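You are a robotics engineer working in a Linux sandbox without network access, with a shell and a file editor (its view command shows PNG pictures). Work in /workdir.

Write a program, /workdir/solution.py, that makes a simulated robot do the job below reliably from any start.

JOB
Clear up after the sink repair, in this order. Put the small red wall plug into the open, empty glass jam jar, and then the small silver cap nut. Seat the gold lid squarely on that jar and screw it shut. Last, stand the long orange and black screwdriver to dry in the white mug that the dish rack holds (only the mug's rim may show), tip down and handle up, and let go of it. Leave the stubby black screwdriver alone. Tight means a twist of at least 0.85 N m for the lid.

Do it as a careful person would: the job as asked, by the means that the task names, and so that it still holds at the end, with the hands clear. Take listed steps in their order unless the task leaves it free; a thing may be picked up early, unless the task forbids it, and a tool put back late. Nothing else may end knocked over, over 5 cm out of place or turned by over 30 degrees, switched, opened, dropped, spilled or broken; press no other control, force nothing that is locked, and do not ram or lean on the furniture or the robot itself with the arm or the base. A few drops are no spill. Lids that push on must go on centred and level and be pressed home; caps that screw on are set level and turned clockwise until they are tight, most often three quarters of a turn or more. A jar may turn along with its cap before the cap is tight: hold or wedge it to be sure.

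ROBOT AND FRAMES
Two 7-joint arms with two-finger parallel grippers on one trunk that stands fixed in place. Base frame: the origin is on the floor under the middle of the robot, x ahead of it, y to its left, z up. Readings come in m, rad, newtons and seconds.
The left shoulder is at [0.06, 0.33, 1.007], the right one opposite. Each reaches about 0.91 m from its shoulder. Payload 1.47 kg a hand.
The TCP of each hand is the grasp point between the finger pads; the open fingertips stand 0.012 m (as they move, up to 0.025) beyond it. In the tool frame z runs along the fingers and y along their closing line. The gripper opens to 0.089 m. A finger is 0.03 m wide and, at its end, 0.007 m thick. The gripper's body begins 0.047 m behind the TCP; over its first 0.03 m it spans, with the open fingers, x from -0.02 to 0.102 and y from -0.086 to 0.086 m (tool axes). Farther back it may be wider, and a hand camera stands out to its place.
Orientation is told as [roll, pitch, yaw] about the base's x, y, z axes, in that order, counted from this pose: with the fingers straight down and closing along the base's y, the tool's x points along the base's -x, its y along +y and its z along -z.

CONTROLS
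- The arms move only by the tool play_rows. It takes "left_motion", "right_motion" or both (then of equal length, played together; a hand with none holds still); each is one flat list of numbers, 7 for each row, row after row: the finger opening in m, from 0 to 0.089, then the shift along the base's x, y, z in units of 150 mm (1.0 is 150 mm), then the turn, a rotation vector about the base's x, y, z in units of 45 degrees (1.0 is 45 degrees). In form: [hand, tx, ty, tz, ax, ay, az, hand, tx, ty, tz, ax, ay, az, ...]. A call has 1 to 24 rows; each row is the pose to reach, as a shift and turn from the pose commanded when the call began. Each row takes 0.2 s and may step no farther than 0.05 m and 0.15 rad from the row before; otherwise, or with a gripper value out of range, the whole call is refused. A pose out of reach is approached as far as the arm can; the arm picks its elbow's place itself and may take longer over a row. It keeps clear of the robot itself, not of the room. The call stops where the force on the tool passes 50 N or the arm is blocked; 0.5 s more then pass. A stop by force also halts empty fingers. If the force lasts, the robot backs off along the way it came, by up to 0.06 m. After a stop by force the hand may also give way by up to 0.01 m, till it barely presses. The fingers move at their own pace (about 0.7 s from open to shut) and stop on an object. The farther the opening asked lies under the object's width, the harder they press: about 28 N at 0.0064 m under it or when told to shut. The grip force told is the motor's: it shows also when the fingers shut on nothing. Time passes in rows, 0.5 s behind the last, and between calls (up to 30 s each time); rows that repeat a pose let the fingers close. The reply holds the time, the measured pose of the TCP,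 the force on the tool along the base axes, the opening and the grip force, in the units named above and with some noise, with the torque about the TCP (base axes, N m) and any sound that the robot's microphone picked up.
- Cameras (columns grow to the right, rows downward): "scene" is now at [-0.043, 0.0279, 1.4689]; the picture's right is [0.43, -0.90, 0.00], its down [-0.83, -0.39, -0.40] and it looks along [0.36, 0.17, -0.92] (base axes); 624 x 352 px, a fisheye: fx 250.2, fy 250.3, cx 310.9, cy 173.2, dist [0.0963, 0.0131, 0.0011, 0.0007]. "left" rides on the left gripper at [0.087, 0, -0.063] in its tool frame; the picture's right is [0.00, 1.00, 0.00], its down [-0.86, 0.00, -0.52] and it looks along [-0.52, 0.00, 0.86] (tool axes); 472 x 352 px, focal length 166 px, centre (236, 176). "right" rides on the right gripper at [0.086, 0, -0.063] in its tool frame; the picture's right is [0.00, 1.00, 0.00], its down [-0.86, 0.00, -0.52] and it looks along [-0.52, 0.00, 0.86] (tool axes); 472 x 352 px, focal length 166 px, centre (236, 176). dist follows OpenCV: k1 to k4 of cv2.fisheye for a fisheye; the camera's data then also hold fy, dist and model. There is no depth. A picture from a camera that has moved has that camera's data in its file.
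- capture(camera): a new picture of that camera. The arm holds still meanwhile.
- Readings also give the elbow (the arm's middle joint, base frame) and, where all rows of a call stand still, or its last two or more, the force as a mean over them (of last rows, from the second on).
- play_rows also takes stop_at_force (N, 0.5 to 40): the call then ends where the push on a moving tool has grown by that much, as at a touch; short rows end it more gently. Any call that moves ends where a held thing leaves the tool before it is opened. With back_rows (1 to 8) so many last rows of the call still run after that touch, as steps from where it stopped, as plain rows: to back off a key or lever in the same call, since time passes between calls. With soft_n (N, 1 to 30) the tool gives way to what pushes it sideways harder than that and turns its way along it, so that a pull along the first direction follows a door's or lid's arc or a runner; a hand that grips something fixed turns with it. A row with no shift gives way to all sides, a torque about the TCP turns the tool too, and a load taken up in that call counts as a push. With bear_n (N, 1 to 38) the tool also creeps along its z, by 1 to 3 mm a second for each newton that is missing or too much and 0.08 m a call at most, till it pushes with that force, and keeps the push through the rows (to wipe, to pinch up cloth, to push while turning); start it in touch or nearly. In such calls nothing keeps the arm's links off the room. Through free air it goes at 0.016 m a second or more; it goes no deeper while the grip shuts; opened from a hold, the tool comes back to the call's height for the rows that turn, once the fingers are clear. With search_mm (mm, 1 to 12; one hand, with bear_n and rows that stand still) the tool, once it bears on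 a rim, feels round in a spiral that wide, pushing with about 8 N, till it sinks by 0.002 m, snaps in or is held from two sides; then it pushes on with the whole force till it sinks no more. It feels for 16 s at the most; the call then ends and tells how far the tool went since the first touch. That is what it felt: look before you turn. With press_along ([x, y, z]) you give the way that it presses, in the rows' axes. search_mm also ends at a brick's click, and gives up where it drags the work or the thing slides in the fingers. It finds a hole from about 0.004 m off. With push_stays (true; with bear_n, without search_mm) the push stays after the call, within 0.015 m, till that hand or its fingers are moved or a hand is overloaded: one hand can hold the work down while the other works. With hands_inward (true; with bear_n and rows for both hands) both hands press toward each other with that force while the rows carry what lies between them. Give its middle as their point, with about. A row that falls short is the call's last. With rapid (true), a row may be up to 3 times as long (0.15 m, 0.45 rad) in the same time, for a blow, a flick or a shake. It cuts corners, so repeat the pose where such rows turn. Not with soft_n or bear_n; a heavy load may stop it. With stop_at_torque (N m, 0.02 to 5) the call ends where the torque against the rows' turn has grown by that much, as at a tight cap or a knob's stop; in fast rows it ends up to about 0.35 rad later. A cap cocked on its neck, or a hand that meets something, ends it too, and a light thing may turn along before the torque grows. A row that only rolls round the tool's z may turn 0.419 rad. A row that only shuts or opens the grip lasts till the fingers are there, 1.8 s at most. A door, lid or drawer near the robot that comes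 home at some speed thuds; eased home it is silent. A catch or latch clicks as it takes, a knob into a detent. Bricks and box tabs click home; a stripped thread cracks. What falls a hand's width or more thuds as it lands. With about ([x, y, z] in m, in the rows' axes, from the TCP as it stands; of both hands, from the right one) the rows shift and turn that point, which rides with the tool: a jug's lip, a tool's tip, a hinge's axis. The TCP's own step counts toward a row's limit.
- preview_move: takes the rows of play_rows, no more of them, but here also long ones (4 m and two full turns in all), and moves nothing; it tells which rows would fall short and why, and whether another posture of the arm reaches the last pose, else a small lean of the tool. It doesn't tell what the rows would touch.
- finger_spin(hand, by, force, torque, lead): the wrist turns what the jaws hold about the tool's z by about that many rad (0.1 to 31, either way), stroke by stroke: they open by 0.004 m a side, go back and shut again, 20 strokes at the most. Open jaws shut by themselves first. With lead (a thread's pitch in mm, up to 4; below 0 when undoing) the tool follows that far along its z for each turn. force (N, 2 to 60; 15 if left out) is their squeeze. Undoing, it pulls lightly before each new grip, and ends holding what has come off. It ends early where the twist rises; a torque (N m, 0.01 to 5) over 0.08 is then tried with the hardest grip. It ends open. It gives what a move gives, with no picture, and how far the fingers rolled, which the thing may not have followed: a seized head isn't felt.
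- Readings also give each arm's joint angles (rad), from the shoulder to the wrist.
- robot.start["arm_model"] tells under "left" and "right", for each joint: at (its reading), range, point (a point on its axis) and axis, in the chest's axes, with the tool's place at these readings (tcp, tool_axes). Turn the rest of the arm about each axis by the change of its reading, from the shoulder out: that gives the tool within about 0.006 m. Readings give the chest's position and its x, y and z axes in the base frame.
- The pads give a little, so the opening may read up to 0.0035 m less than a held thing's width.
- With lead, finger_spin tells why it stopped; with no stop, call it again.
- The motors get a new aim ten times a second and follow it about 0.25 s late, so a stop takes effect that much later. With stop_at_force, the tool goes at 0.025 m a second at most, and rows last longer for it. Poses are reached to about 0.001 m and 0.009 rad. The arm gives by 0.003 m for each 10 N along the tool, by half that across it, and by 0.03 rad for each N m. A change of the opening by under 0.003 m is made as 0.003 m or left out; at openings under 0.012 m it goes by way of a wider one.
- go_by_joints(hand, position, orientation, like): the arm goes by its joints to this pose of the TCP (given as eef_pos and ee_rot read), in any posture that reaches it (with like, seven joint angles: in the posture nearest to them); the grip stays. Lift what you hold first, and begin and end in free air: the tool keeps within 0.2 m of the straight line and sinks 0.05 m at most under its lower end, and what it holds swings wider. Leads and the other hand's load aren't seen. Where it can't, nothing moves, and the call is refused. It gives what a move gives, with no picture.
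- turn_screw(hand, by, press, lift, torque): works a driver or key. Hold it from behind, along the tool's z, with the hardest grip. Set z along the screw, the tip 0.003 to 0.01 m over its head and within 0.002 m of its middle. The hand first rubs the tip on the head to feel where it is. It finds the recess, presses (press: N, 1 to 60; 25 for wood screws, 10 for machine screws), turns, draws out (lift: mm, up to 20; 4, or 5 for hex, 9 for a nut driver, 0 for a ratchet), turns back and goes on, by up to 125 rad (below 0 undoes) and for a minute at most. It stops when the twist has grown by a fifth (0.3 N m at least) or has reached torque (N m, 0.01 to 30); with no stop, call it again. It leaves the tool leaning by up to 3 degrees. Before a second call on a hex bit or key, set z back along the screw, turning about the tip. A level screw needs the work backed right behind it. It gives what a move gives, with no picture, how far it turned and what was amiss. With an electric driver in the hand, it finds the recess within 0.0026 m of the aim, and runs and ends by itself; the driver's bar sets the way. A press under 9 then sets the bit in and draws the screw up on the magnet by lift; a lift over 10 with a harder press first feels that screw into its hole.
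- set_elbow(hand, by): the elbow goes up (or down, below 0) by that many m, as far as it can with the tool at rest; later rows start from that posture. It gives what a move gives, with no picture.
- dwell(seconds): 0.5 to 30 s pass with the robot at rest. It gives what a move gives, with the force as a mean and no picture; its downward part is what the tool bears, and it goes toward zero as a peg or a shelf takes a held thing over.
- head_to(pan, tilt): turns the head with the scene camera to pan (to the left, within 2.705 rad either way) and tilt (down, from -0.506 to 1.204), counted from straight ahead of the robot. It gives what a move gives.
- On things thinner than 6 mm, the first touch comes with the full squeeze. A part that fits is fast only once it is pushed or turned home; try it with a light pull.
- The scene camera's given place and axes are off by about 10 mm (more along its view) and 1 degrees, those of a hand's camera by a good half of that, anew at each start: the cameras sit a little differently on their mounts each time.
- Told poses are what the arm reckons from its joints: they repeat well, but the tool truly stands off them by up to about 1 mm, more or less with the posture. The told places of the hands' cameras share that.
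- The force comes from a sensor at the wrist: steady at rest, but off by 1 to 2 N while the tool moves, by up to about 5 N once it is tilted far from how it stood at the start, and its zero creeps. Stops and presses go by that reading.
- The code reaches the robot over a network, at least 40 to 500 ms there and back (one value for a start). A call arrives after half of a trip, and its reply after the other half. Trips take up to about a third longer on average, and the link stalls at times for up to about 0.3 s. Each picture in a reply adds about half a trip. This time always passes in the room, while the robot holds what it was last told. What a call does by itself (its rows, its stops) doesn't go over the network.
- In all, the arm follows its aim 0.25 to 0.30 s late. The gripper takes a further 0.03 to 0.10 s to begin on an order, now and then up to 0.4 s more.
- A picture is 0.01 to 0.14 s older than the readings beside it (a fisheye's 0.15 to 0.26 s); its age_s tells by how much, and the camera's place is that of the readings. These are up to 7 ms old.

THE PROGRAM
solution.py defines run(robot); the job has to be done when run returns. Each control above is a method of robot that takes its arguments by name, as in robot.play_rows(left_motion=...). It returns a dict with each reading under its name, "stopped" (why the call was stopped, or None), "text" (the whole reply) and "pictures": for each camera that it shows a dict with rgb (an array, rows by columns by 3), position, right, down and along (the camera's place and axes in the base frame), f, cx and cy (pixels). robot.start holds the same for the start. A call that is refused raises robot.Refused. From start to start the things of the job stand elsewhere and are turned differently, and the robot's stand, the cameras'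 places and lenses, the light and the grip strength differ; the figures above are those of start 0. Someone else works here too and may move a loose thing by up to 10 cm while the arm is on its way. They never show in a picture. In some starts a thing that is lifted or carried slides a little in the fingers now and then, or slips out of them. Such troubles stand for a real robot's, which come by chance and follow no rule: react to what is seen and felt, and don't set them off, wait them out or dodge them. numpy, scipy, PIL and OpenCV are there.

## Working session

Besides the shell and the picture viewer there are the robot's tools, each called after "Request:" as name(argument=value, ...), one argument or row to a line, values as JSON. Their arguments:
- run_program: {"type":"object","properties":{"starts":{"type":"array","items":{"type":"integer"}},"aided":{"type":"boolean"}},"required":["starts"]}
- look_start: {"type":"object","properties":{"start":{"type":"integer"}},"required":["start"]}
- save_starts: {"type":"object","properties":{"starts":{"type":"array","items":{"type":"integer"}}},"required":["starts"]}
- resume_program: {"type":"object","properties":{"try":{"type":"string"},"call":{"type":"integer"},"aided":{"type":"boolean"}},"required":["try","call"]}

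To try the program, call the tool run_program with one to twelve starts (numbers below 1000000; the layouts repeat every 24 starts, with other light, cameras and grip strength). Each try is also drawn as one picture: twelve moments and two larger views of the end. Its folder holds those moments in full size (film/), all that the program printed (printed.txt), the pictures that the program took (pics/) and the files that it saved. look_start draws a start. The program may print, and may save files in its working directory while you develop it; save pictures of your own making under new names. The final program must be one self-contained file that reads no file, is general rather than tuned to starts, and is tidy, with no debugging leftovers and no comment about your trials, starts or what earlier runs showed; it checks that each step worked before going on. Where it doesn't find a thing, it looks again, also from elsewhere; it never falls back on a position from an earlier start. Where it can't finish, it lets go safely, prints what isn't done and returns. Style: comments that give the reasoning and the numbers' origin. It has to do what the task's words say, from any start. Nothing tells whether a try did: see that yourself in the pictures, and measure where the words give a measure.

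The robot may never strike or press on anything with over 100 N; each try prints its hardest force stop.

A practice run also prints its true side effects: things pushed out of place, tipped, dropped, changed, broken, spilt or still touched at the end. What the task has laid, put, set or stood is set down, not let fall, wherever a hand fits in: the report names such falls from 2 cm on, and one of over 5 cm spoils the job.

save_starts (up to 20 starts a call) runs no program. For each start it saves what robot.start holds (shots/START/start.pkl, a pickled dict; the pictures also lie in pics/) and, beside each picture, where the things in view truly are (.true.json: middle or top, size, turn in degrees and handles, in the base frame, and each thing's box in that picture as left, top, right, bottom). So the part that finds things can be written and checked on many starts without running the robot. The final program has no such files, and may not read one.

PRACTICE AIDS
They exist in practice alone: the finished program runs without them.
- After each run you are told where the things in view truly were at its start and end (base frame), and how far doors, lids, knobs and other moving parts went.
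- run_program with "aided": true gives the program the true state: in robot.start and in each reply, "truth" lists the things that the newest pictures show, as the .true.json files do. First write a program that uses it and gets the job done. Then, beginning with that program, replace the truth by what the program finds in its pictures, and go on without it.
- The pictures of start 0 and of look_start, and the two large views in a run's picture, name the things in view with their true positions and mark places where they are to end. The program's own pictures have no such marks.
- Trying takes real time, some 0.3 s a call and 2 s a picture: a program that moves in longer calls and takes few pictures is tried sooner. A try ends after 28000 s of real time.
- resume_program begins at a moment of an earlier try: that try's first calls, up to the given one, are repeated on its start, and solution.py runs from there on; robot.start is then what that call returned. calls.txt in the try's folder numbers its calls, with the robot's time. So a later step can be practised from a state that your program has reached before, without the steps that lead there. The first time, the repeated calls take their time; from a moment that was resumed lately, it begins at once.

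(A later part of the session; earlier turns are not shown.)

```bash
cd /workdir; ls; ls dev dev/src; wc -l dev/src/*; cat dev/build.sh; cat dev/tail.py; ls runs; ls runs/012_start13; cat runs/012_start13/calls.txt | cut -c1-260; cat runs/012_start13/printed.txt | tail -30
```

```text
__pycache__
dev
pics
runs
shots
solution.py
start0
dev:
build.sh
cal0.py
fake.py
kin.py
lay.py
lib0.py
lib1.py
load.py
mont.py
src
t_cal.py
t_col.py
t_col2.py
t_false.py
t_find.py
tail.py
x_survey.py

dev/src:
p0_head.py
p1_motion.py
p2_view.py
p3_find.py
p4_room.py
p5_job.py
   98 dev/src/p0_head.py
  328 dev/src/p1_motion.py
  154 dev/src/p2_view.py
  136 dev/src/p3_find.py
  190 dev/src/p4_room.py
  341 dev/src/p5_job.py
 1247 total
#!/bin/bash
cd /workdir; cat dev/src/p[0-9]_*.py > solution.py; [ "$1" = clean ] || cat dev/${1:-tail}.py >> solution.py; python3 -m py_compile solution.py && wc -l solution.py


# ======== development logging only
import pickle, time as _time
np.set_printoptions(precision=3, suppress=True, linewidth=200)
_LOG=[]; _TRUE={}; _N={'plug':'wall plug','nut':'cap nut','lid':'lid','jar':'empty jam jar','driver':'cross screwdriver','stubby':'stubby screwdriver'}
_calls=[0]; _rooms=[]
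_look0,_call0,_run0,_init0=Hand.look,Room.call,run,Room.__init__
def _init(s,robot):
    _init0(s,robot); _rooms.append(s)
    cap=robot.capture
    class W:
        def __getattr__(w,k): return getattr(robot,k)
        def capture(w,camera):
            r=cap(camera=camera); _calls[0]+=1; s._cap=r; return r
    s.robot=W()
def _look(s):
    import sys
    v=_look0(s); r=s.room._cap; tag=sys._getframe(1).f_code.co_name
    _LOG.append((tag,s.name,r['pictures'][s.name],r.get('truth'),s.pose.p,s.pose.R,s.width,s.mount,s.room.top,_calls[0],s.load and (s.load.name,s.load.pose.p,s.load.pose.R),s.room.mug,{k:tuple(t) for k,t in s.room.things.items()}))
    for t in r.get('truth') or []:
        n=t['name']; o=_TRUE.get(n); c=np.array(t['centre'])
        if s.load and n==_N[s.load.name]:
            own=s.load.pose.to_base(0.058*X if s.load.name=='driver' else 0*X)
            print(f'   #{_calls[0]} held {n} off(mm)',((s.pose.to_local(c)-own)*1000).round(1),'tilt',t['tilt'],'yaw',t['yaw'],'w',s.width)
        elif o is not None and (np.linalg.norm(c-o['centre'])>0.0025 or abs((t['yaw']-o['yaw']+180)%360-180)>2 or abs(t['tilt']-o['tilt'])>1):
            print(f'   #{_calls[0]} true {n}',o['centre'],'->',t['centre'],'yaw',t['yaw'],'tilt',t['tilt'])
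        _TRUE[n]=t
    return v
def _call(s,c,**k):
    _calls[0]+=1; st=_call0(s,c,**k)
    ex=[l for l in s.reply['text'].split('\n') if not l.startswith(('left_','right_','chest','head pan','time','left joints','right joints','stopped'))]
    if (st and 'stop_at_force' not in k) or ex: print(f'   #{_calls[0]} {c}',st,ex)
    return st
Hand.look,Room.call,Room.__init__=_look,_call,_init
def run(robot):
    try: _run0(robot)
    finally:
        pickle.dump(_LOG,open('log.pkl','wb')); print('cpu',round(_time.process_time()))
003_start0
004_start0
005_start0
006_start0
007_start0
008_start0
009_start0
010_start1
010_start2
011_start11
011_start12
011_start13
011_start18
011_start19
011_start20
011_start21
011_start23
011_start3
011_start4
011_start6
011_start8
012_start13
calls.txt
film
film.png
log.pkl
pics
printed.txt
solution.py
1 2.7 s go_by_joints
2 4.2 s go_by_joints
3 4.3 s capture
4 5.9 s go_by_joints
5 6.0 s capture
6 8.3 s go_by_joints
7 8.4 s capture
8 11.0 s go_by_joints
9 11.2 s capture
10 12.9 s go_by_joints
11 13.0 s capture
12 14.6 s go_by_joints
13 16.0 s go_by_joints
14 16.2 s capture
15 18.6 s go_by_joints
16 20.1 s go_by_joints
17 20.2 s capture
18 22.4 s go_by_joints
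19 22.5 s capture
20 25.8 s go_by_joints
21 29.4 s go_by_joints
22 29.6 s capture
23 32.6 s go_by_joints
24 34.7 s go_by_joints
   #22 true nylon spatula [0.924, -0.28, 1.084] -> [0.928, -0.169, 1.124] yaw 7.0 tilt 30
   #22 true nylon spoon [0.899, -0.271, 1.072] -> [0.93, -0.262, 1.087] yaw -54.0 tilt 28
   #24 go_by_joints stopped (right hand): the force on the tool passed its limit at 72 N (the readings are from after the stop); the commanded pose is now the measured one ['stops so far: 1, the hardest at 72 N']
cpu 3
Traceback (most recent call last):
  File "solution.py", line 1284, in run
    try: _run0(robot)
         ~~~~~^^^^^^^
  File "solution.py", line 1234, in run
    room.survey()
    ~~~~~~~~~~~^^
  File "solution.py", line 871, in survey
    views += self.calibrate(self.right)
             ~~~~~~~~~~~~~~^^^^^^^^^^^^
  File "solution.py", line 844, in calibrate
    hand.follow(plan)
    ~~~~~~~~~~~^^^^^^
  File "solution.py", line 368, in follow
    raise Trouble(f"the {self.name} arm was stopped: {stopped}")
<run_path>.Trouble: the right arm was stopped: stopped (right hand): the force on the tool passed its limit at 72 N (the readings are from after the stop); the commanded pose is now the measured one
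```

```bash
cd /workdir; cat dev/src/p0_head.py dev/src/p1_motion.py
```

```text
"""Clear up after the sink repair.

The wall plug and then the cap nut go into the jam jar, the lid is screwed on while
the other hand holds the jar, and the long screwdriver is stood in the rack's mug.

Everything is found with the two hand cameras, which are first calibrated on the
counter's wood grain. Each grasp and each move is chosen against a rough solid model
of the robot, the furniture and the things seen. Units are m, rad and N; places are in
the base frame unless they are called local (tool frame).
"""
import itertools
from collections import namedtuple

import cv2
import numpy as np
from scipy.optimize import least_squares
from scipy.spatial.transform import Rotation

X, Y, UP = np.eye(3)
FINGERS_DOWN = np.diag([-1.0, 1.0, -1.0])   # tool axes at roll = pitch = yaw = 0
WIDE_OPEN = 0.089
COUNTER_GUESS = 0.93    # a usual counter height; the calibration starts from it


class Trouble(Exception):
    """A step did not work out; the message says what was seen or felt."""


# ---------------------------------------------------------------- geometry

def turn(axis, angle):
    return Rotation.from_rotvec(np.multiply(axis, angle)).as_matrix()


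def heading(angle):
    return np.array([np.cos(angle), np.sin(angle), 0.0])


def bearing(vector):
    return np.arctan2(vector[1], vector[0])


def apart(a, b):
    """Level distance between two places."""
    return np.hypot(a[0] - b[0], a[1] - b[1])


def downward(yaw, pitch=0.0, roll=0.0):
    """Tool axes with the camera looking toward yaw; pitch swings the fingers that way."""
    return turn(UP, yaw) @ turn(Y, -pitch) @ turn(X, roll) @ FINGERS_DOWN


def level(yaw, dip=0.0):
    """Tool axes with the fingers toward yaw, dip under the level, and the camera on top."""
    return downward(yaw + np.pi, dip - np.pi / 2)


class Pose:
    """A place p and axes R (as columns)."""

    def __init__(self, p, R):
        self.p, self.R = np.array(p, float), np.array(R, float)

    def moved(self, shift):
        return Pose(self.p + shift, self.R)

    def backed(self, length):
        return self.moved(-length * self.R[:, 2])

    def turned(self, rotation, about=None):
        about = self.p if about is None else about
        return Pose(about + rotation @ (self.p - about), rotation @ self.R)

    def to_base(self, local):
        return self.p + np.asarray(local) @ self.R.T

    def to_local(self, points):
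        return (np.asarray(points) - self.p) @ self.R

    def step_to(self, other):
        """The shift and the rotation vector that lead to another pose."""
        return other.p - self.p, Rotation.from_matrix(other.R @ self.R.T).as_rotvec()


class Solid(namedtuple("Solid", "x y bottom top radius half_x half_y yaw", defaults=(0, 0, 0))):
    """An upright prism on a rounded rectangle: a box, a cylinder or a lying rod."""

    @classmethod
    def box(cls, x0, x1, y0, y1, bottom, top):
        return cls((x0 + x1) / 2, (y0 + y1) / 2, bottom, top, 0, (x1 - x0) / 2, (y1 - y0) / 2)

    def distance(self, points):
        local = np.abs((points - [self.x, self.y, 0]) @ turn(UP, self.yaw))
        side = np.hypot(np.maximum(local[..., 0] - self.half_x, 0),
                        np.maximum(local[..., 1] - self.half_y, 0)) - self.radius
        height = np.maximum(self.bottom - points[..., 2], points[..., 2] - self.top)
        return np.hypot(np.maximum(side, 0), np.maximum(height, 0))


# ---------------------------------------------------------------- the robot's shape

def finger_reach(opening):
    """How far the fingertips stand beyond the TCP.

    Each finger rides on a 55 mm link: 12 mm when open, 25 mm when nearly shut.
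    """
    return np.sqrt(0.055 ** 2 - (opening / 2 - 0.009) ** 2) - 0.030


def hand_balls(opening):
    """Balls (local x, y, z, radius) that cover the gripper; the pads' 12 come first."""
    tip, face = finger_reach(opening), opening / 2
    sides = (-1, 1)
    balls = [(x, s * (face + 0.004), tip - back, 0.004)
             for s in sides for x in (-0.011, 0.011) for back in (0.004, 0.016, 0.028)]
    # A finger thickens toward its joint, 26 mm outside the pad and 61 mm behind the tip.
    # The knuckle bulges to the stated 86 mm when open and swings in as the fingers shut.
    knuckle = 0.045 + 0.35 * opening
    for s, x in itertools.product(sides, (-0.006, 0.006)):
        balls += [(x, s * (face + 0.008), tip - 0.040, 0.009),
                  (x, s * (face + 0.016), tip - 0.051, 0.009),
                  (x, s * (face + 0.026), tip - 0.061, 0.010),
                  (x, s * knuckle, tip - 0.076, 0.011),
                  (x, s * (knuckle - 0.018), -0.075, 0.014)]
    balls += [(0, y, -0.067, 0.021) for y in (-0.03, -0.01, 0.01, 0.03)]
    balls += [(0, y, z, 0.036) for y in (-0.018, 0.018) for z in (-0.098, -0.125)]
    # The camera: a 30 mm box on a stalk.
    balls += [(0.087 + x, y, -0.062 + z, 0.013)
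              for x, y, z in itertools.product((-0.006, 0.006), repeat=3)]
    balls += [(0.045, 0, -0.1, 0.012), (0.065, 0, -0.082, 0.012)]
    return np.array(balls)


PADS = 12


class Arm:
    """Kinematics of one arm, for many postures at once, from the robot's own model."""

    def __init__(self, model, chest):
        self.at = np.array(model["at"])
        self.low, self.high = np.array(model["range"]).T
        self.points = chest.to_base(model["point"])
        self.axes = np.array(model["axis"]) @ chest.R.T
        self.axes /= np.linalg.norm(self.axes, axis=1)[:, None]
        tool_axes = Rotation.from_matrix(chest.R @ np.array(model["tool_axes"]).T).as_matrix()
        self.tool = Pose(chest.to_base(model["tcp"]), tool_axes)
        shoulder, _, _, elbow, wrist, _, flange = self.points
        forearm = self.axes[4] * (self.axes[4] @ (wrist - elbow))
        # (link, centre, radius): upper arm, elbow, forearm, the wrist's housing, the flange.
        balls = [(2, shoulder + f * (elbow - shoulder), 0.07) for f in (0, 0.33, 0.66, 1)]
        balls += [(3, wrist - f * forearm, 0.05) for f in (0.9, 0.7, 0.5)]
        balls += [(4, wrist - f * forearm + s * self.axes[5], 0.045)
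                  for f in (0.3, 0.15, 0) for s in (-0.04, 0.04)]
        balls += [(5, flange - back * self.tool.R[:, 2], 0.043) for back in (0, 0.04, 0.08, 0.11)]
        self.ball_links, self.ball_centres, self.ball_radii = map(np.array, zip(*balls))

    def links(self, q):
        """Rotation and shift of each link since the model's readings."""
        joints = Rotation.from_rotvec(((q - self.at)[..., None] * self.axes).reshape(-1, 3))
        joints = joints.as_matrix().reshape(len(q), 7, 3, 3)
        R, t, rotations, shifts = np.eye(3), 0.0, [], []
        for i, point in enumerate(self.points):
            after = R @ joints[:, i]
            R, t = after, t + R @ point - after @ point
            rotations.append(R)
            shifts.append(t)
        return np.stack(rotations, 1), np.stack(shifts, 1)

    def forward(self, q):
        """TCP places, tool axes and Jacobians (a turn counts as its sweep at 0.3 m)."""
        R, t = self.links(q)
        tcp = R[:, 6] @ self.tool.p + t[:, 6]
        axes = np.einsum("nkij,kj->nki", R, self.axes)
        levers = tcp[:, None] - np.einsum("nkij,kj->nki", R, self.points) - t
        jacobian = np.concatenate([np.cross(axes, levers), 0.3 * axes], 2).transpose(0, 2, 1)
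        return tcp, R[:, 6] @ self.tool.R, jacobian

    def pose_at(self, q):
        tcp, axes, _ = self.forward(q[None])
        return Pose(tcp[0], axes[0])

    def solve(self, goals, seeds, steps=12, easing=0):
        """Damped least squares from each seed to its goal: the postures, and which got there.

        In the first `easing` steps the spare joint is used to get away from the joints' ends.
        """
        places, axes = np.array([g.p for g in goals]), np.array([g.R for g in goals])
        q = np.array(seeds, float)
        for k in range(easing + steps):
            tcp, R, J = self.forward(q)
            miss = np.c_[places - tcp,
                         0.3 * Rotation.from_matrix(axes @ R.transpose(0, 2, 1)).as_rotvec()]
            ease = (np.clip(q, self.low + 0.55, self.high - 0.55) - q)[..., None] * (k < easing)
            Jt = J.transpose(0, 2, 1)
            step = ease + Jt @ np.linalg.solve(J @ Jt + 2e-4 * np.eye(6), miss[..., None] - J @ ease)
            q += step[..., 0] * 0.4 / np.maximum(np.abs(step).max(1), 0.4)
            if k < easing:
                q[:, ::2] = (q[:, ::2] + np.pi) % (2 * np.pi) - np.pi
        return q, np.linalg.norm(miss, axis=1) < 5e-4

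    def seeds(self, goal):
        """Elbow-up postures facing the goal, with the three rolling joints spread out."""
        home = self.pose_at(np.zeros(7)).p - self.points[0]
        swing = (bearing(goal.p - self.points[0]) - bearing(home)) * self.axes[0, 2]
        return [(swing - 0.8 * q3, 0, q3, 1.7, q5, 1.2, q7) for q3, q5, q7 in
                itertools.product((-1.2, -0.6, 0, 0.6, 1.2), (-2.2, 0, 2.2), (-2, 0, 2))]

    def strain(self, q):
        """0 for an easy posture, growing near a joint's end or a stretched arm; inf past them."""
        room = np.minimum(q - self.low, self.high - q).min(1)
        agility = np.linalg.svd(self.forward(q)[2], compute_uv=False)[:, -1]
        strain = (3 * np.maximum(0.4 - room, 0) + 20 * np.maximum(0.09 - agility, 0)
                  + 0.25 * np.abs(q[:, 2]))
        # The elbow stays up and in front, and bent: at 0.5 rad the arm is about straight.
        usual = (q[:, 1] > -1.3) & (np.abs(q[:, 2]) < 2) & (q[:, 3] > 0.5)
        return np.where((room > 0.1) & usual, strain, np.inf)

    def balls(self, q, carried):
        """Centres and radii of the hand's balls (local, as given) and the arm's."""
        R, t = self.links(q)
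        links = np.r_[np.full(len(carried), 6), self.ball_links]
        centres = np.r_[self.tool.to_base(carried[:, :3]), self.ball_centres]
        return (np.einsum("nkij,kj->nki", R[:, links], centres) + t[:, links],
                np.r_[carried[:, 3], self.ball_radii])


# ---------------------------------------------------------------- moving a hand

Plan = namedtuple("Plan", "cost poses posture option")
Load = namedtuple("Load", "name pose width")    # a held thing, with its local pose


class Hand:
    """One arm with its gripper. `room` has the robot, the latest reply and the solids."""

    def __init__(self, room, name):
        self.room, self.name, self.other = room, name, None
        start = room.robot.start
        self.arm = Arm(start["arm_model"][name],
                       Pose(start["chest position"], np.transpose(start["chest axes"])))
        self.asked = min(self.width, WIDE_OPEN)
        self.mount = np.zeros(6)    # the camera's mounting error
        self.load = None

    def reading(self, key):
        return np.array(self.room.reply[f"{self.name}_{key}"], float)

    @property
    def pose(self):
        R = Rotation.from_euler("xyz", self.reading("ee_rot")).as_matrix() @ FINGERS_DOWN
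        return Pose(self.reading("eef_pos"), R)

    @property
    def posture(self):
        return self.reading("joint angles")

    @property
    def width(self):
        return float(np.clip(self.reading("grip_width"), 0, WIDE_OPEN))

    def shape(self, opening=None, loaded=True):
        """The local balls of the gripper and of what it holds."""
        balls = [hand_balls(self.width if opening is None else opening)]
        for first, last, radius, _ in SHAPES[self.load.name] if self.load and loaded else []:
            centres = self.load.pose.to_base(strip(first, last, 0)[::3])
            balls.append(np.c_[centres, np.full(len(centres), radius)])
        return np.concatenate(balls)

    def carrying(self, pose):
        """The hand's pose that gives its load this pose."""
        R = pose.R @ self.load.pose.R.T
        return Pose(pose.p - R @ self.load.pose.p, R)

    def clearance(self, q, shape, ignore=(), touching=False):
        """The least gap, in each posture, to the room's solids and to the other arm.

        With `touching` the pads are meant to come down to the counter.
        """
        centres, radii = self.arm.balls(q, shape)
        gaps = self.room.gaps(centres, ignore) - radii
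        over = self.room.counter().distance(centres) - radii
        if touching:
            over[:, :PADS] = np.inf
        others, other_radii = self.other.arm.balls(self.other.posture[None], self.other.shape())
        between = np.linalg.norm(centres[:, :, None] - others[0], axis=3) - other_radii
        return np.minimum(np.minimum(gaps, over), between.min(2) - radii).min(1)

    def plan(self, options, opening=None, ignore=(), least=0.005, touching=False):
        """The best of the options (cost, poses, ...), or None.

        The arm goes to an option's first pose by its joints and through the others in
        straight lines. Tight gaps, strained joints and a long way add to the cost. With
        `touching` the pads and the load are meant to meet something.
        """
        shape, best = self.shape(opening, loaded=not touching), None
        options = sorted(options, key=lambda option: option[0])
        # The hand's own gap needs no posture, so it weeds out options cheaply.
        options = [option for option in options if min(
            (self.room.gaps(pose.to_base(shape[:, :3]), ignore) - shape[:, 3]).min()
            for pose in option[1]) > least]
        for first in range(0, len(options), 12):
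            if best and best.cost <= options[first][0]:
                break
            tries = [(option, seed) for option in options[first:first + 12]
                     for seed in self.arm.seeds(option[1][0]) + [self.posture]]
            q, good = self.arm.solve([option[1][0] for option, _ in tries],
                                     [seed for _, seed in tries], easing=35)
            good &= np.isfinite(self.arm.strain(q))
            kept, q = [option for (option, _), ok in zip(tries, good) if ok], q[good]
            if not kept:
                continue
            onward, strain, gap = q, np.zeros(len(q)), np.full(len(q), np.inf)
            for k in range(len(kept[0][1])):
                onward, good = self.arm.solve([option[1][k] for option in kept], onward)
                strain = np.maximum(strain, np.where(good, self.arm.strain(onward), np.inf))
                gap = np.minimum(gap, self.clearance(onward, shape, ignore, touching))
            cost = (np.array([option[0] for option in kept]) + strain
                    + np.where(gap > least, 50 * np.maximum(0.025 - gap, 0), np.inf)
                    + 0.04 * np.abs(q - self.posture).sum(1))
            i = np.argmin(cost)
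            if cost[i] < (best.cost if best else np.inf):
                best = Plan(cost[i], kept[i][1], q[i], kept[i])
        return best

    def way_is_clear(self, q0, q1, least):
        """Whether the joints can go straight from q0 to q1, as go_by_joints takes them."""
        q = np.linspace(q0, q1, int(np.abs(q1 - q0).max() / 0.04) + 3)
        tcp = self.arm.forward(q)[0]
        # go_by_joints refuses a way that strays 0.2 m from the line or sinks by 0.05 m.
        strays = np.linalg.norm(tcp - np.linspace(tcp[0], tcp[-1], len(q)), axis=1).max()
        sinks = min(tcp[0, 2], tcp[-1, 2]) - tcp[:, 2].min()
        if strays > 0.16 or sinks > 0.035:
            return False
        gap = self.clearance(q, self.shape())
        # The ends may be tighter than the way between them.
        travelled = np.abs(q - q0).max(1)
        allowed = np.minimum(gap[0] + 0.02 * travelled, gap[-1] + 0.02 * travelled[::-1])
        return bool(np.all(gap >= np.minimum(least, allowed - 0.003)))

    def route(self, goal):
        """Postures to pass on the way to the goal posture: none if it can be done."""
        here, rng = self.posture, np.random.default_rng(0)
        for least in (0.025, 0.012):
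            if self.way_is_clear(here, goal, least):
                return []
            for stops, spread in ((1, 0.15), (1, 0.4), (2, 0.15), (2, 0.4), (3, 0.3), (2, 0.8)):
                line = np.linspace(here, goal, stops + 2)[1:-1]
                bends = rng.normal(0, spread, (60, 1, 7))
                for bend in sorted(bends, key=np.linalg.norm):
                    way = [here, *(line + bend), goal]
                    if (np.isfinite(self.arm.strain(line + bend)).all() and all(
                            self.way_is_clear(a, b, least) for a, b in zip(way, way[1:]))):
                        return way[1:-1]
        raise Trouble(f"no clear way for the {self.name} arm")

    def follow(self, plan):
        """Go to a plan's first pose."""
        if plan is None:
            raise Trouble(f"the {self.name} hand has no room or reach for its next pose")
        legs = [(self.arm.pose_at(q), q) for q in self.route(plan.posture)]
        for pose, q in legs + [(plan.poses[0], plan.posture)]:
            angles = Rotation.from_matrix(pose.R @ FINGERS_DOWN).as_euler("xyz")
            stopped = self.room.call("go_by_joints", hand=self.name, position=pose.p.tolist(),
                                     orientation=angles.tolist(), like=q.tolist())
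            self.check_load()
            if stopped:
                raise Trouble(f"the {self.name} arm was stopped: {stopped}")

    def go(self, pose):
        self.follow(self.plan([(0, [pose])], least=0.012))

    def line(self, goal, step=0.03, swing=0.12, hold=0, **stops):
        """Move straight, by at most `step` and `swing` a row. Returns why it stopped early."""
        while True:
            shift, twist = self.pose.step_to(goal)
            count = int(max(np.linalg.norm(shift) / step, np.linalg.norm(twist) / swing)) + 1
            parts = [k / count for k in range(1, min(count, 24 - hold) + 1)]
            rows = [[self.asked, *(part * shift / 0.15), *(part * twist / (np.pi / 4))]
                    for part in parts + parts[-1:] * hold]
            stopped = self.room.call(
                "play_rows", **{f"{self.name}_motion": np.ravel(rows).tolist()}, **stops)
            self.check_load()
            if "out of reach" in self.room.reply["text"]:
                return stopped or "out of reach"
            if stopped or parts[-1] == 1:
                return stopped

    def move(self, goal, **how):
        """Move straight where nothing is expected in the way."""
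        stopped = self.line(goal, **how)
        if stopped:
            raise Trouble(f"the {self.name} hand did not get through: {stopped}")

    def feel(self, goal, beyond=0.008, force=3.0):
        """Come up to a pose at which a touch is due. Returns how much later it came, or None.

        A stop acts 0.25 s late, so the last 6 mm and what lies beyond go at 7 mm a second.
        """
        way = goal.p - self.pose.p
        length = np.linalg.norm(way)
        way /= length
        touched = length > 0.008 and self.line(goal.moved(-0.006 * way), 0.01, stop_at_force=force)
        touched = touched or self.line(goal.moved(beyond * way), 0.0014, stop_at_force=force)
        return (self.pose.p - goal.p) @ way if touched and touched != "out of reach" else None

    def check_load(self):
        """Fingers that have closed further than on the thing have lost it."""
        if self.load and self.width < 0.6 * self.load.width:
            name, self.load = self.load.name, None
            self.room.loose.add(name)
            raise Trouble(f"the {name} slipped out of the fingers")

    def grip(self, opening):
        """Set the fingers; a single row lasts until they are there."""
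        self.asked = float(np.clip(opening, 0, WIDE_OPEN))
        self.room.call("play_rows", **{f"{self.name}_motion": [self.asked] + [0.0] * 6})
        return self.width

    def look(self):
        picture = self.room.robot.capture(camera=self.name)["pictures"][self.name]
        own = self.shape(loaded=False)
        others, other_radii = self.other.arm.balls(self.other.posture[None], self.other.shape())
        return View(picture, self.mount, self.room.top,
                    (np.r_[self.pose.to_base(own[:, :3]), others[0]], np.r_[own[:, 3], other_radii]))
```

```bash
cd /workdir; cat dev/src/p2_view.py dev/src/p3_find.py
```

```text
# ---------------------------------------------------------------- pictures

def ramp(values, none, full):
    """0 at `none`, 1 at `full` and beyond, straight in between."""
    return np.clip((values - none) / (full - none), 0, 1)


def blur(image, sigma):
    return cv2.GaussianBlur(np.float32(image), (0, 0), sigma)


def grid(x0, x1, y0, y1, z, cell):
    """The points of a level grid; rows run along x and columns along y."""
    x, y = np.meshgrid(np.arange(x0, x1, cell), np.arange(y0, y1, cell), indexing="ij")
    return np.stack([x, y, np.full_like(x, z)], -1)


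class View:
    """One hand-camera picture with its geometry and colours.

    Colours are logs of channel ratios, taken relative to the counter's wood in the same
    picture. That cancels each camera's own brightness and colour cast.
    """

    def __init__(self, picture, mount, top, robot_balls):
        axes = np.transpose([picture["right"], picture["down"], picture["along"]])
        self.told = Pose(picture["position"], Rotation.from_matrix(axes).as_matrix())
        self.f = picture["f"]
        self.centre = np.array([picture["cx"], picture["cy"]]) - 0.5
        self.remount(mount)
        logs = np.log(np.float32(picture["rgb"]) + 8)    # + 8 tames the grain in the dark
        pixels = np.stack(np.indices(logs.shape[:2])[::-1], -1)
        self.open = np.float32(~self.hidden(pixels, *robot_balls))
        red, yellow = logs[..., 0] - logs[..., 1], logs[..., 1] - logs[..., 2]
        light = logs.mean(2)
        # Wood is brownish under any cast, and fills most of the counter's front strip.
        x, y, _ = np.moveaxis(self.on_plane(pixels, top), -1, 0)
        wood = ((self.open > 0) & (red > 0.1) & (red < 0.6) & (yellow > 0) & (yellow < 0.7)
                & (x > 0.3) & (x < 0.8) & (np.abs(y) < 0.6))
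        usual = (0.24, 0.25, np.median(light) + 0.4)    # for a picture with no wood in it
        red, yellow, light = (c - (np.median(c[wood]) if wood.sum() > 2000 else u)
                              for c, u in zip((red, yellow, light), usual))
        self.light = light
        self.wood = self.open * (ramp(np.abs(red), 0.2, 0.12) * ramp(light, -1.3, -0.9)
                                 * ramp(np.abs(yellow), 0.3, 0.2))
        # As (red, yellow): the plug is (0.66, -0.12), the orange handle (0.26, 0.12),
        # gold (-0.02, 0.63) and anything grey (-0.2, -0.3). Each map is 0 on wood.
        self.colours = {name: np.float32(self.open * image) for name, image in {
            "red": ramp(np.minimum(red, red - yellow), 0.1, 0.55),
            "orange": ramp(np.minimum(red, red + yellow), 0.05, 0.25) * ramp(red - yellow, 0.6, 0.4),
            "gold": ramp(yellow - 1.1 * red, 0.1, 0.5),
            "gilt": ramp(yellow - 1.1 * red, 0.0, 0.3),
            "grey": ramp(-red - yellow, 0.0, 0.5),
            "steel": ramp(-red - yellow, 0.0, 0.5) * ramp(light, -1.3, -0.7),
            "black": ramp(-red - yellow, 0.05, 0.35) * ramp(light, -0.1, -0.45),
            "white": ramp(logs.min(2), 3.0, 5.5) * ramp(np.ptp(logs, axis=2), 0.55, 0.3),
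            "open": 1.0}.items()}
        self.colours["other"] = np.float32(1 - self.wood)

    def remount(self, mount):
        """Correct the told pose by a shift and a rotation vector in the camera's axes."""
        self.pose = Pose(self.told.to_base(mount[:3]), self.told.R @ turn(mount[3:6], 1))

    def rays(self, pixels):
        flat = (pixels - self.centre) / self.f
        return np.concatenate([flat, np.ones_like(flat[..., :1])], -1) @ self.pose.R.T

    def on_plane(self, pixels, z):
        rays = self.rays(pixels)
        return self.pose.p + rays * (z - self.pose.p[2]) / np.minimum(rays[..., 2:], -1e-3)

    def project(self, points):
        local = self.pose.to_local(points)
        return self.centre + self.f * local[..., :2] / np.maximum(local[..., 2:], 1e-4)

    def hidden(self, pixels, centres, radii):
        """Which pixels show the robot itself (worked out for every second pixel)."""
        rays = self.rays(pixels[::2, ::2])
        rays /= np.linalg.norm(rays, axis=-1, keepdims=True)
        toward = centres - self.pose.p
        far = np.linalg.norm(toward, axis=1)
        seen = far > radii + 0.012      # leaves out the camera's own box
        limit = np.sqrt(far[seen] ** 2 - (radii[seen] + 0.003) ** 2)
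        hit = np.uint8((np.float32(rays) @ np.float32(toward[seen].T) > limit).any(-1))
        hit = cv2.morphologyEx(hit, cv2.MORPH_CLOSE, np.ones((9, 9)))
        return cv2.resize(hit, pixels.shape[1::-1]) > 0

    def at(self, image, points):
        """An image's values where the points (rows by columns by 3) show; 0 outside it."""
        pixels = np.float32(np.clip(self.project(points), -9, 9999))
        return cv2.remap(np.float32(image), pixels[..., 0], pixels[..., 1], cv2.INTER_LINEAR)


def matched_patches(first, second, usable, search):
    """Pairs of (row, column) at which two level maps show the same 21-cell patch of grain."""
    edge = 11 + search
    mask = np.zeros_like(usable)
    mask[edge:-edge, edge:-edge] = usable[edge:-edge, edge:-edge]
    corners = cv2.goodFeaturesToTrack(first, 60, 0.01, 10, mask=mask, blockSize=15)
    for col, row in ([] if corners is None else corners[:, 0].astype(int)):
        fit = cv2.matchTemplate(second[row - edge + 1:row + edge, col - edge + 1:col + edge],
                                first[row - 10:row + 11, col - 10:col + 11], cv2.TM_CCOEFF_NORMED)
        i, j = np.unravel_index(fit.argmax(), fit.shape)
        if fit[i, j] < 0.72 or min(i, j) == 0 or max(i, j) == 2 * search:
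            continue
        # A paraboloid through the peak gives fractions of a cell. Straight grain has a
        # flat peak along the grain, and tells nothing.
        n = fit[i - 1:i + 2, j - 1:j + 2]
        slope = np.array([n[2, 1] - n[0, 1], n[1, 2] - n[1, 0]]) / 2
        mixed = (n[0, 2] + n[2, 0] - n[0, 0] - n[2, 2]) / 4
        bend = np.array([[2 * n[1, 1] - n[0, 1] - n[2, 1], mixed],
                         [mixed, 2 * n[1, 1] - n[1, 0] - n[1, 2]]])
        if np.linalg.eigvalsh(bend)[0] > 0.01:
            yield (row, col), (row + i - search, col + j - search) + np.linalg.solve(bend, slope)


def calibrate(views, top):
    """A camera's mounting error and the counter's height, from views of the wood grain.

    With both right, all views agree on where each patch of grain lies. Returns them
    with the number of patches that agree to a millimetre.
    """
    cell, guess, agreeing = 0.00125, np.r_[np.zeros(6), top], 0
    # The told pose may be 10 mm and a degree off, so the first search is wide.
    for search in (20, 6, 3):
        points = grid(0.28, 0.78, -0.55, 0.4, guess[6], cell)
        maps, usable, pairs = [], [], []
        for view in views:
            view.remount(guess)
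            grain = view.at(view.light, points)
            maps.append(blur(grain, 1) - blur(grain, 5))
            wood = cv2.morphologyEx(view.wood, cv2.MORPH_CLOSE, np.ones((3, 3)))
            usable.append(cv2.erode(np.uint8(view.at(wood, points) > 0.3), np.ones((25, 25))))
        for a, b in itertools.combinations(range(len(views)), 2):
            found = list(matched_patches(maps[a], maps[b], usable[a] & usable[b], search))
            if found:
                places = points[0, 0] + np.pad(np.array(found) * cell, ((0, 0), (0, 0), (0, 1)))
                pairs.append([(views[k], views[k].project(places[:, side]))
                              for side, k in enumerate((a, b))])
        if not pairs:
            break

        def misses(x):
            for view in views:
                view.remount(x)
            return 1000 * np.concatenate([(a.on_plane(pa, x[6]) - b.on_plane(pb, x[6]))[:, :2]
                                          for (a, pa), (b, pb) in pairs]).ravel()

        guess = least_squares(misses, guess, loss="cauchy" if agreeing else "soft_l1",
                              f_scale=0.7, x_scale=0.01).x
        agreeing = int((np.hypot(*misses(guess).reshape(-1, 2).T) < 1).sum())
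    return guess[:6], guess[6], agreeing


# ---------------------------------------------------------------- finding things

def strip(x0, x1, *ys, z=0.0):
    """Points every 3 mm along lines from x0 to x1, in a thing's own axes."""
    xs = np.linspace(x0, x1, int(round(abs(x1 - x0) / 0.003)) + 1)
    return np.array([(x, y, z) for x in xs for y in ys])


def arcs(count, *radii, z=0.0):
    """Circles of points, cut into `count` sectors."""
    angles = np.linspace(0, 2 * np.pi, 48, endpoint=False).reshape(count, -1) + 0.06
    return [np.array([r * heading(a) + z * UP for a in sector for r in radii]) for sector in angles]


class Stencil:
    """How a thing looks: patches that have more of some colour than the places beside them.

    A cue is (colour, usual contrast, the patch's points, sets of points beside it). All
    contrasts must show, so the edge of something bigger does not pass for the thing.
    """

    def __init__(self, height, yaws, least, *cues):
        self.height, self.yaws, self.least, self.cues = height, yaws, least, cues
        self.points = np.concatenate([points for cue in cues for points in cue[2:]])

    def score(self, mean):
        """From 0 to 1, given a function for the mean of a colour over some points."""
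        contrasts = []
        for colour, usual, patch, *besides in self.cues:
            inner = mean(colour, patch)
            contrasts += [np.tanh(np.maximum(inner - mean(colour, beside), 1e-3) / usual)
                          for beside in besides]
        # The harmonic mean, as that is ruled by the weakest contrast.
        shown = ramp(mean("open", self.points), 0.5, 0.9)
        return shown / np.mean(1 / np.array(contrasts), 0)

    def scores(self, view, places, axes):
        """The score for the thing at each of these places, with these axes."""
        return self.score(lambda colour, points: view.at(
            view.colours[colour], places[:, None] + points @ axes.transpose(0, 2, 1)).mean(1))

    def search(self, view, points, allowed):
        """The best level pose (x, y, yaw) on a grid of points."""
        cell = points[1, 0, 0] - points[0, 0, 0]
        half = int(np.linalg.norm(self.points, axis=1).max() / cell) + 1
        edges = [cell * (np.arange(2 * half + 2) - half - 0.5)] * 2
        maps = {colour: view.at(view.colours[colour], points)
                for colour in {"open", *(cue[0] for cue in self.cues)}}
        best = (-1.0,)
        for yaw in self.yaws:
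            def mean(colour, own):
                kernel = np.histogramdd((own @ turn(UP, yaw).T)[:, :2], edges)[0] / len(own)
                return cv2.filter2D(maps[colour], -1, kernel, borderType=cv2.BORDER_CONSTANT)

            scores = self.score(mean) * allowed
            at = np.unravel_index(scores.argmax(), scores.shape)
            best = max(best, (scores[at], *points[at][:2], yaw))
        return np.array(best[1:])

    def refine(self, view, posed, guess, spans):
        """Climb to the best numbers near `guess`; `posed` turns them into places and axes."""
        offsets = np.array(list(itertools.product(
            *[np.linspace(-span, span, 5) if span else [0] for span in spans])))
        for zoom in (1, 1, 0.6, 0.4, 0.25):
            tried = guess + zoom * offsets
            scores = self.scores(view, *posed(tried))
            # The mean of the near-best is the middle of a flat top.
            weights = np.exp((scores - scores.max()) / (0.02 * zoom ** 2))
            guess = weights @ tried / weights.sum()
        return guess, float(self.scores(view, *posed(guess[None]))[0])

    def find(self, view, points, allowed=1.0):
        """The likeliest place for the thing, lying level at the grid's height."""
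        z = points[0, 0, 2]

        def posed(values):
            return np.c_[values[:, :2], np.full(len(values), z)], turn(values[:, 2:], UP)

        (x, y, yaw), score = self.refine(view, posed, self.search(view, points, allowed),
                                         (0.003, 0.003, 0.1 if len(self.yaws) > 1 else 0))
        return Sight(np.array([x, y, z]), yaw, score)


Sight = namedtuple("Sight", "p yaw score")
ALL_ROUND = np.radians(np.arange(0, 360, 10))

# Sizes as measured on the things themselves. Heights count from the counter.
JAR_HEIGHT, LID_HEIGHT, LID_SEAT = 0.098, 0.015, 0.088     # the lid's foot sinks to its seat
MUG_HEIGHT, MUG_FLOOR = 0.121, 0.033
DRIVER_TIP = 0.160      # from the middle of the black grip, which is the driver's origin

# Each thing as rods along its own x: (from, to, radius, height).
SHAPES = {
    "driver": [(-0.027, 0.042, 0.017, 0.032), (0.060, 0.156, 0.004, 0.020)],
    "stubby": [(-0.010, 0.010, 0.019, 0.034), (0.030, 0.064, 0.004, 0.021)],
    "jar": [(0, 0, 0.038, LID_SEAT + LID_HEIGHT)],
    "lid": [(0, 0, 0.0325, LID_HEIGHT)],
    "plug": [(-0.015, 0.015, 0.005, 0.010)],
    "nut": [(0, 0, 0.010, 0.016)],
}

STENCILS = {
    # Along x: orange cap, black grip, orange collar, steel shaft.
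    "driver": Stencil(
        0.015, ALL_ROUND, 0.5,
        ("black", 0.7, strip(-0.024, 0.024, -0.011, 0, 0.011), strip(-0.024, 0.024, 0.019, 0.024),
         strip(-0.024, 0.024, -0.019, -0.024), strip(0.034, 0.052, -0.005, 0.005)),
        ("orange", 0.6, strip(0.033, 0.054, -0.009, 0, 0.009), strip(0.033, 0.054, -0.018, 0.018),
         strip(0.063, 0.072, -0.008, 0.008)),
        ("orange", 0.4, strip(-0.041, -0.033, -0.009, 0, 0.009), strip(-0.022, -0.013, -0.009, 0.009)),
        ("other", 0.3, strip(0.065, 0.150, -0.001, 0.001), strip(0.065, 0.150, -0.008, 0.008))),
    "stubby": Stencil(
        0.016, ALL_ROUND[::2], 0.55,
        ("black", 0.7, strip(-0.018, 0.018, -0.01, 0, 0.01), strip(-0.02, 0.02, 0.025, 0.03),
         strip(-0.02, 0.02, -0.025, -0.03), strip(0.036, 0.045, -0.014, 0.014),
         strip(-0.034, -0.043, -0.012, 0.012)),
        ("other", 0.4, strip(0.036, 0.06, -0.001, 0.001), strip(0.042, 0.06, -0.012, 0.012))),
    # The glass hardly shows, but the thin gilt collar round its neck does.
    "jar": Stencil(0.0816, [0.0], 0.4, *[("gilt", 0.5, *sector) for sector in zip(
        arcs(3, 0.030, 0.0315), arcs(3, 0.024, 0.026), arcs(3, 0.036, 0.038))]),
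    # A low cylinder's outline is centred on its half height, from any side.
    "lid": Stencil(0.009, [0.0], 0.55, (
        "gold", 0.8, arcs(1, 0.012, 0.024, 0.029, 0.031)[0], *arcs(6, 0.034, 0.036, 0.042))),
    "plug": Stencil(0.004, ALL_ROUND[:18], 0.5, (
        "red", 0.7, strip(-0.018, 0.018, -0.002, 0.002), strip(-0.018, 0.018, 0.008, 0.011),
        strip(-0.018, 0.018, -0.008, -0.011), strip(0.023, 0.029, 0), strip(-0.023, -0.029, 0))),
    # Bare wood all round tells the nut from a screwdriver's shaft or a bowl's rim.
    "nut": Stencil(0.006, [0.0], 0.48,
                   ("steel", 0.8, arcs(1, 0.003, 0.006, 0.008)[0], *arcs(2, 0.014, 0.018)),
                   ("other", 0.8, arcs(1, 0.003, 0.006, 0.008)[0], *arcs(12, 0.017, 0.021))),
    # The rack's rail may hide the near third of the rim, so only the far sectors count.
    "mug": Stencil(MUG_HEIGHT, [0.0], 0.8, *[("white", 0.3, *sector) for sector in zip(
        arcs(8, 0.037, 0.0395), arcs(8, 0.043, 0.046)) if sector[0][:, 0].max() > 0.001]),
}
```

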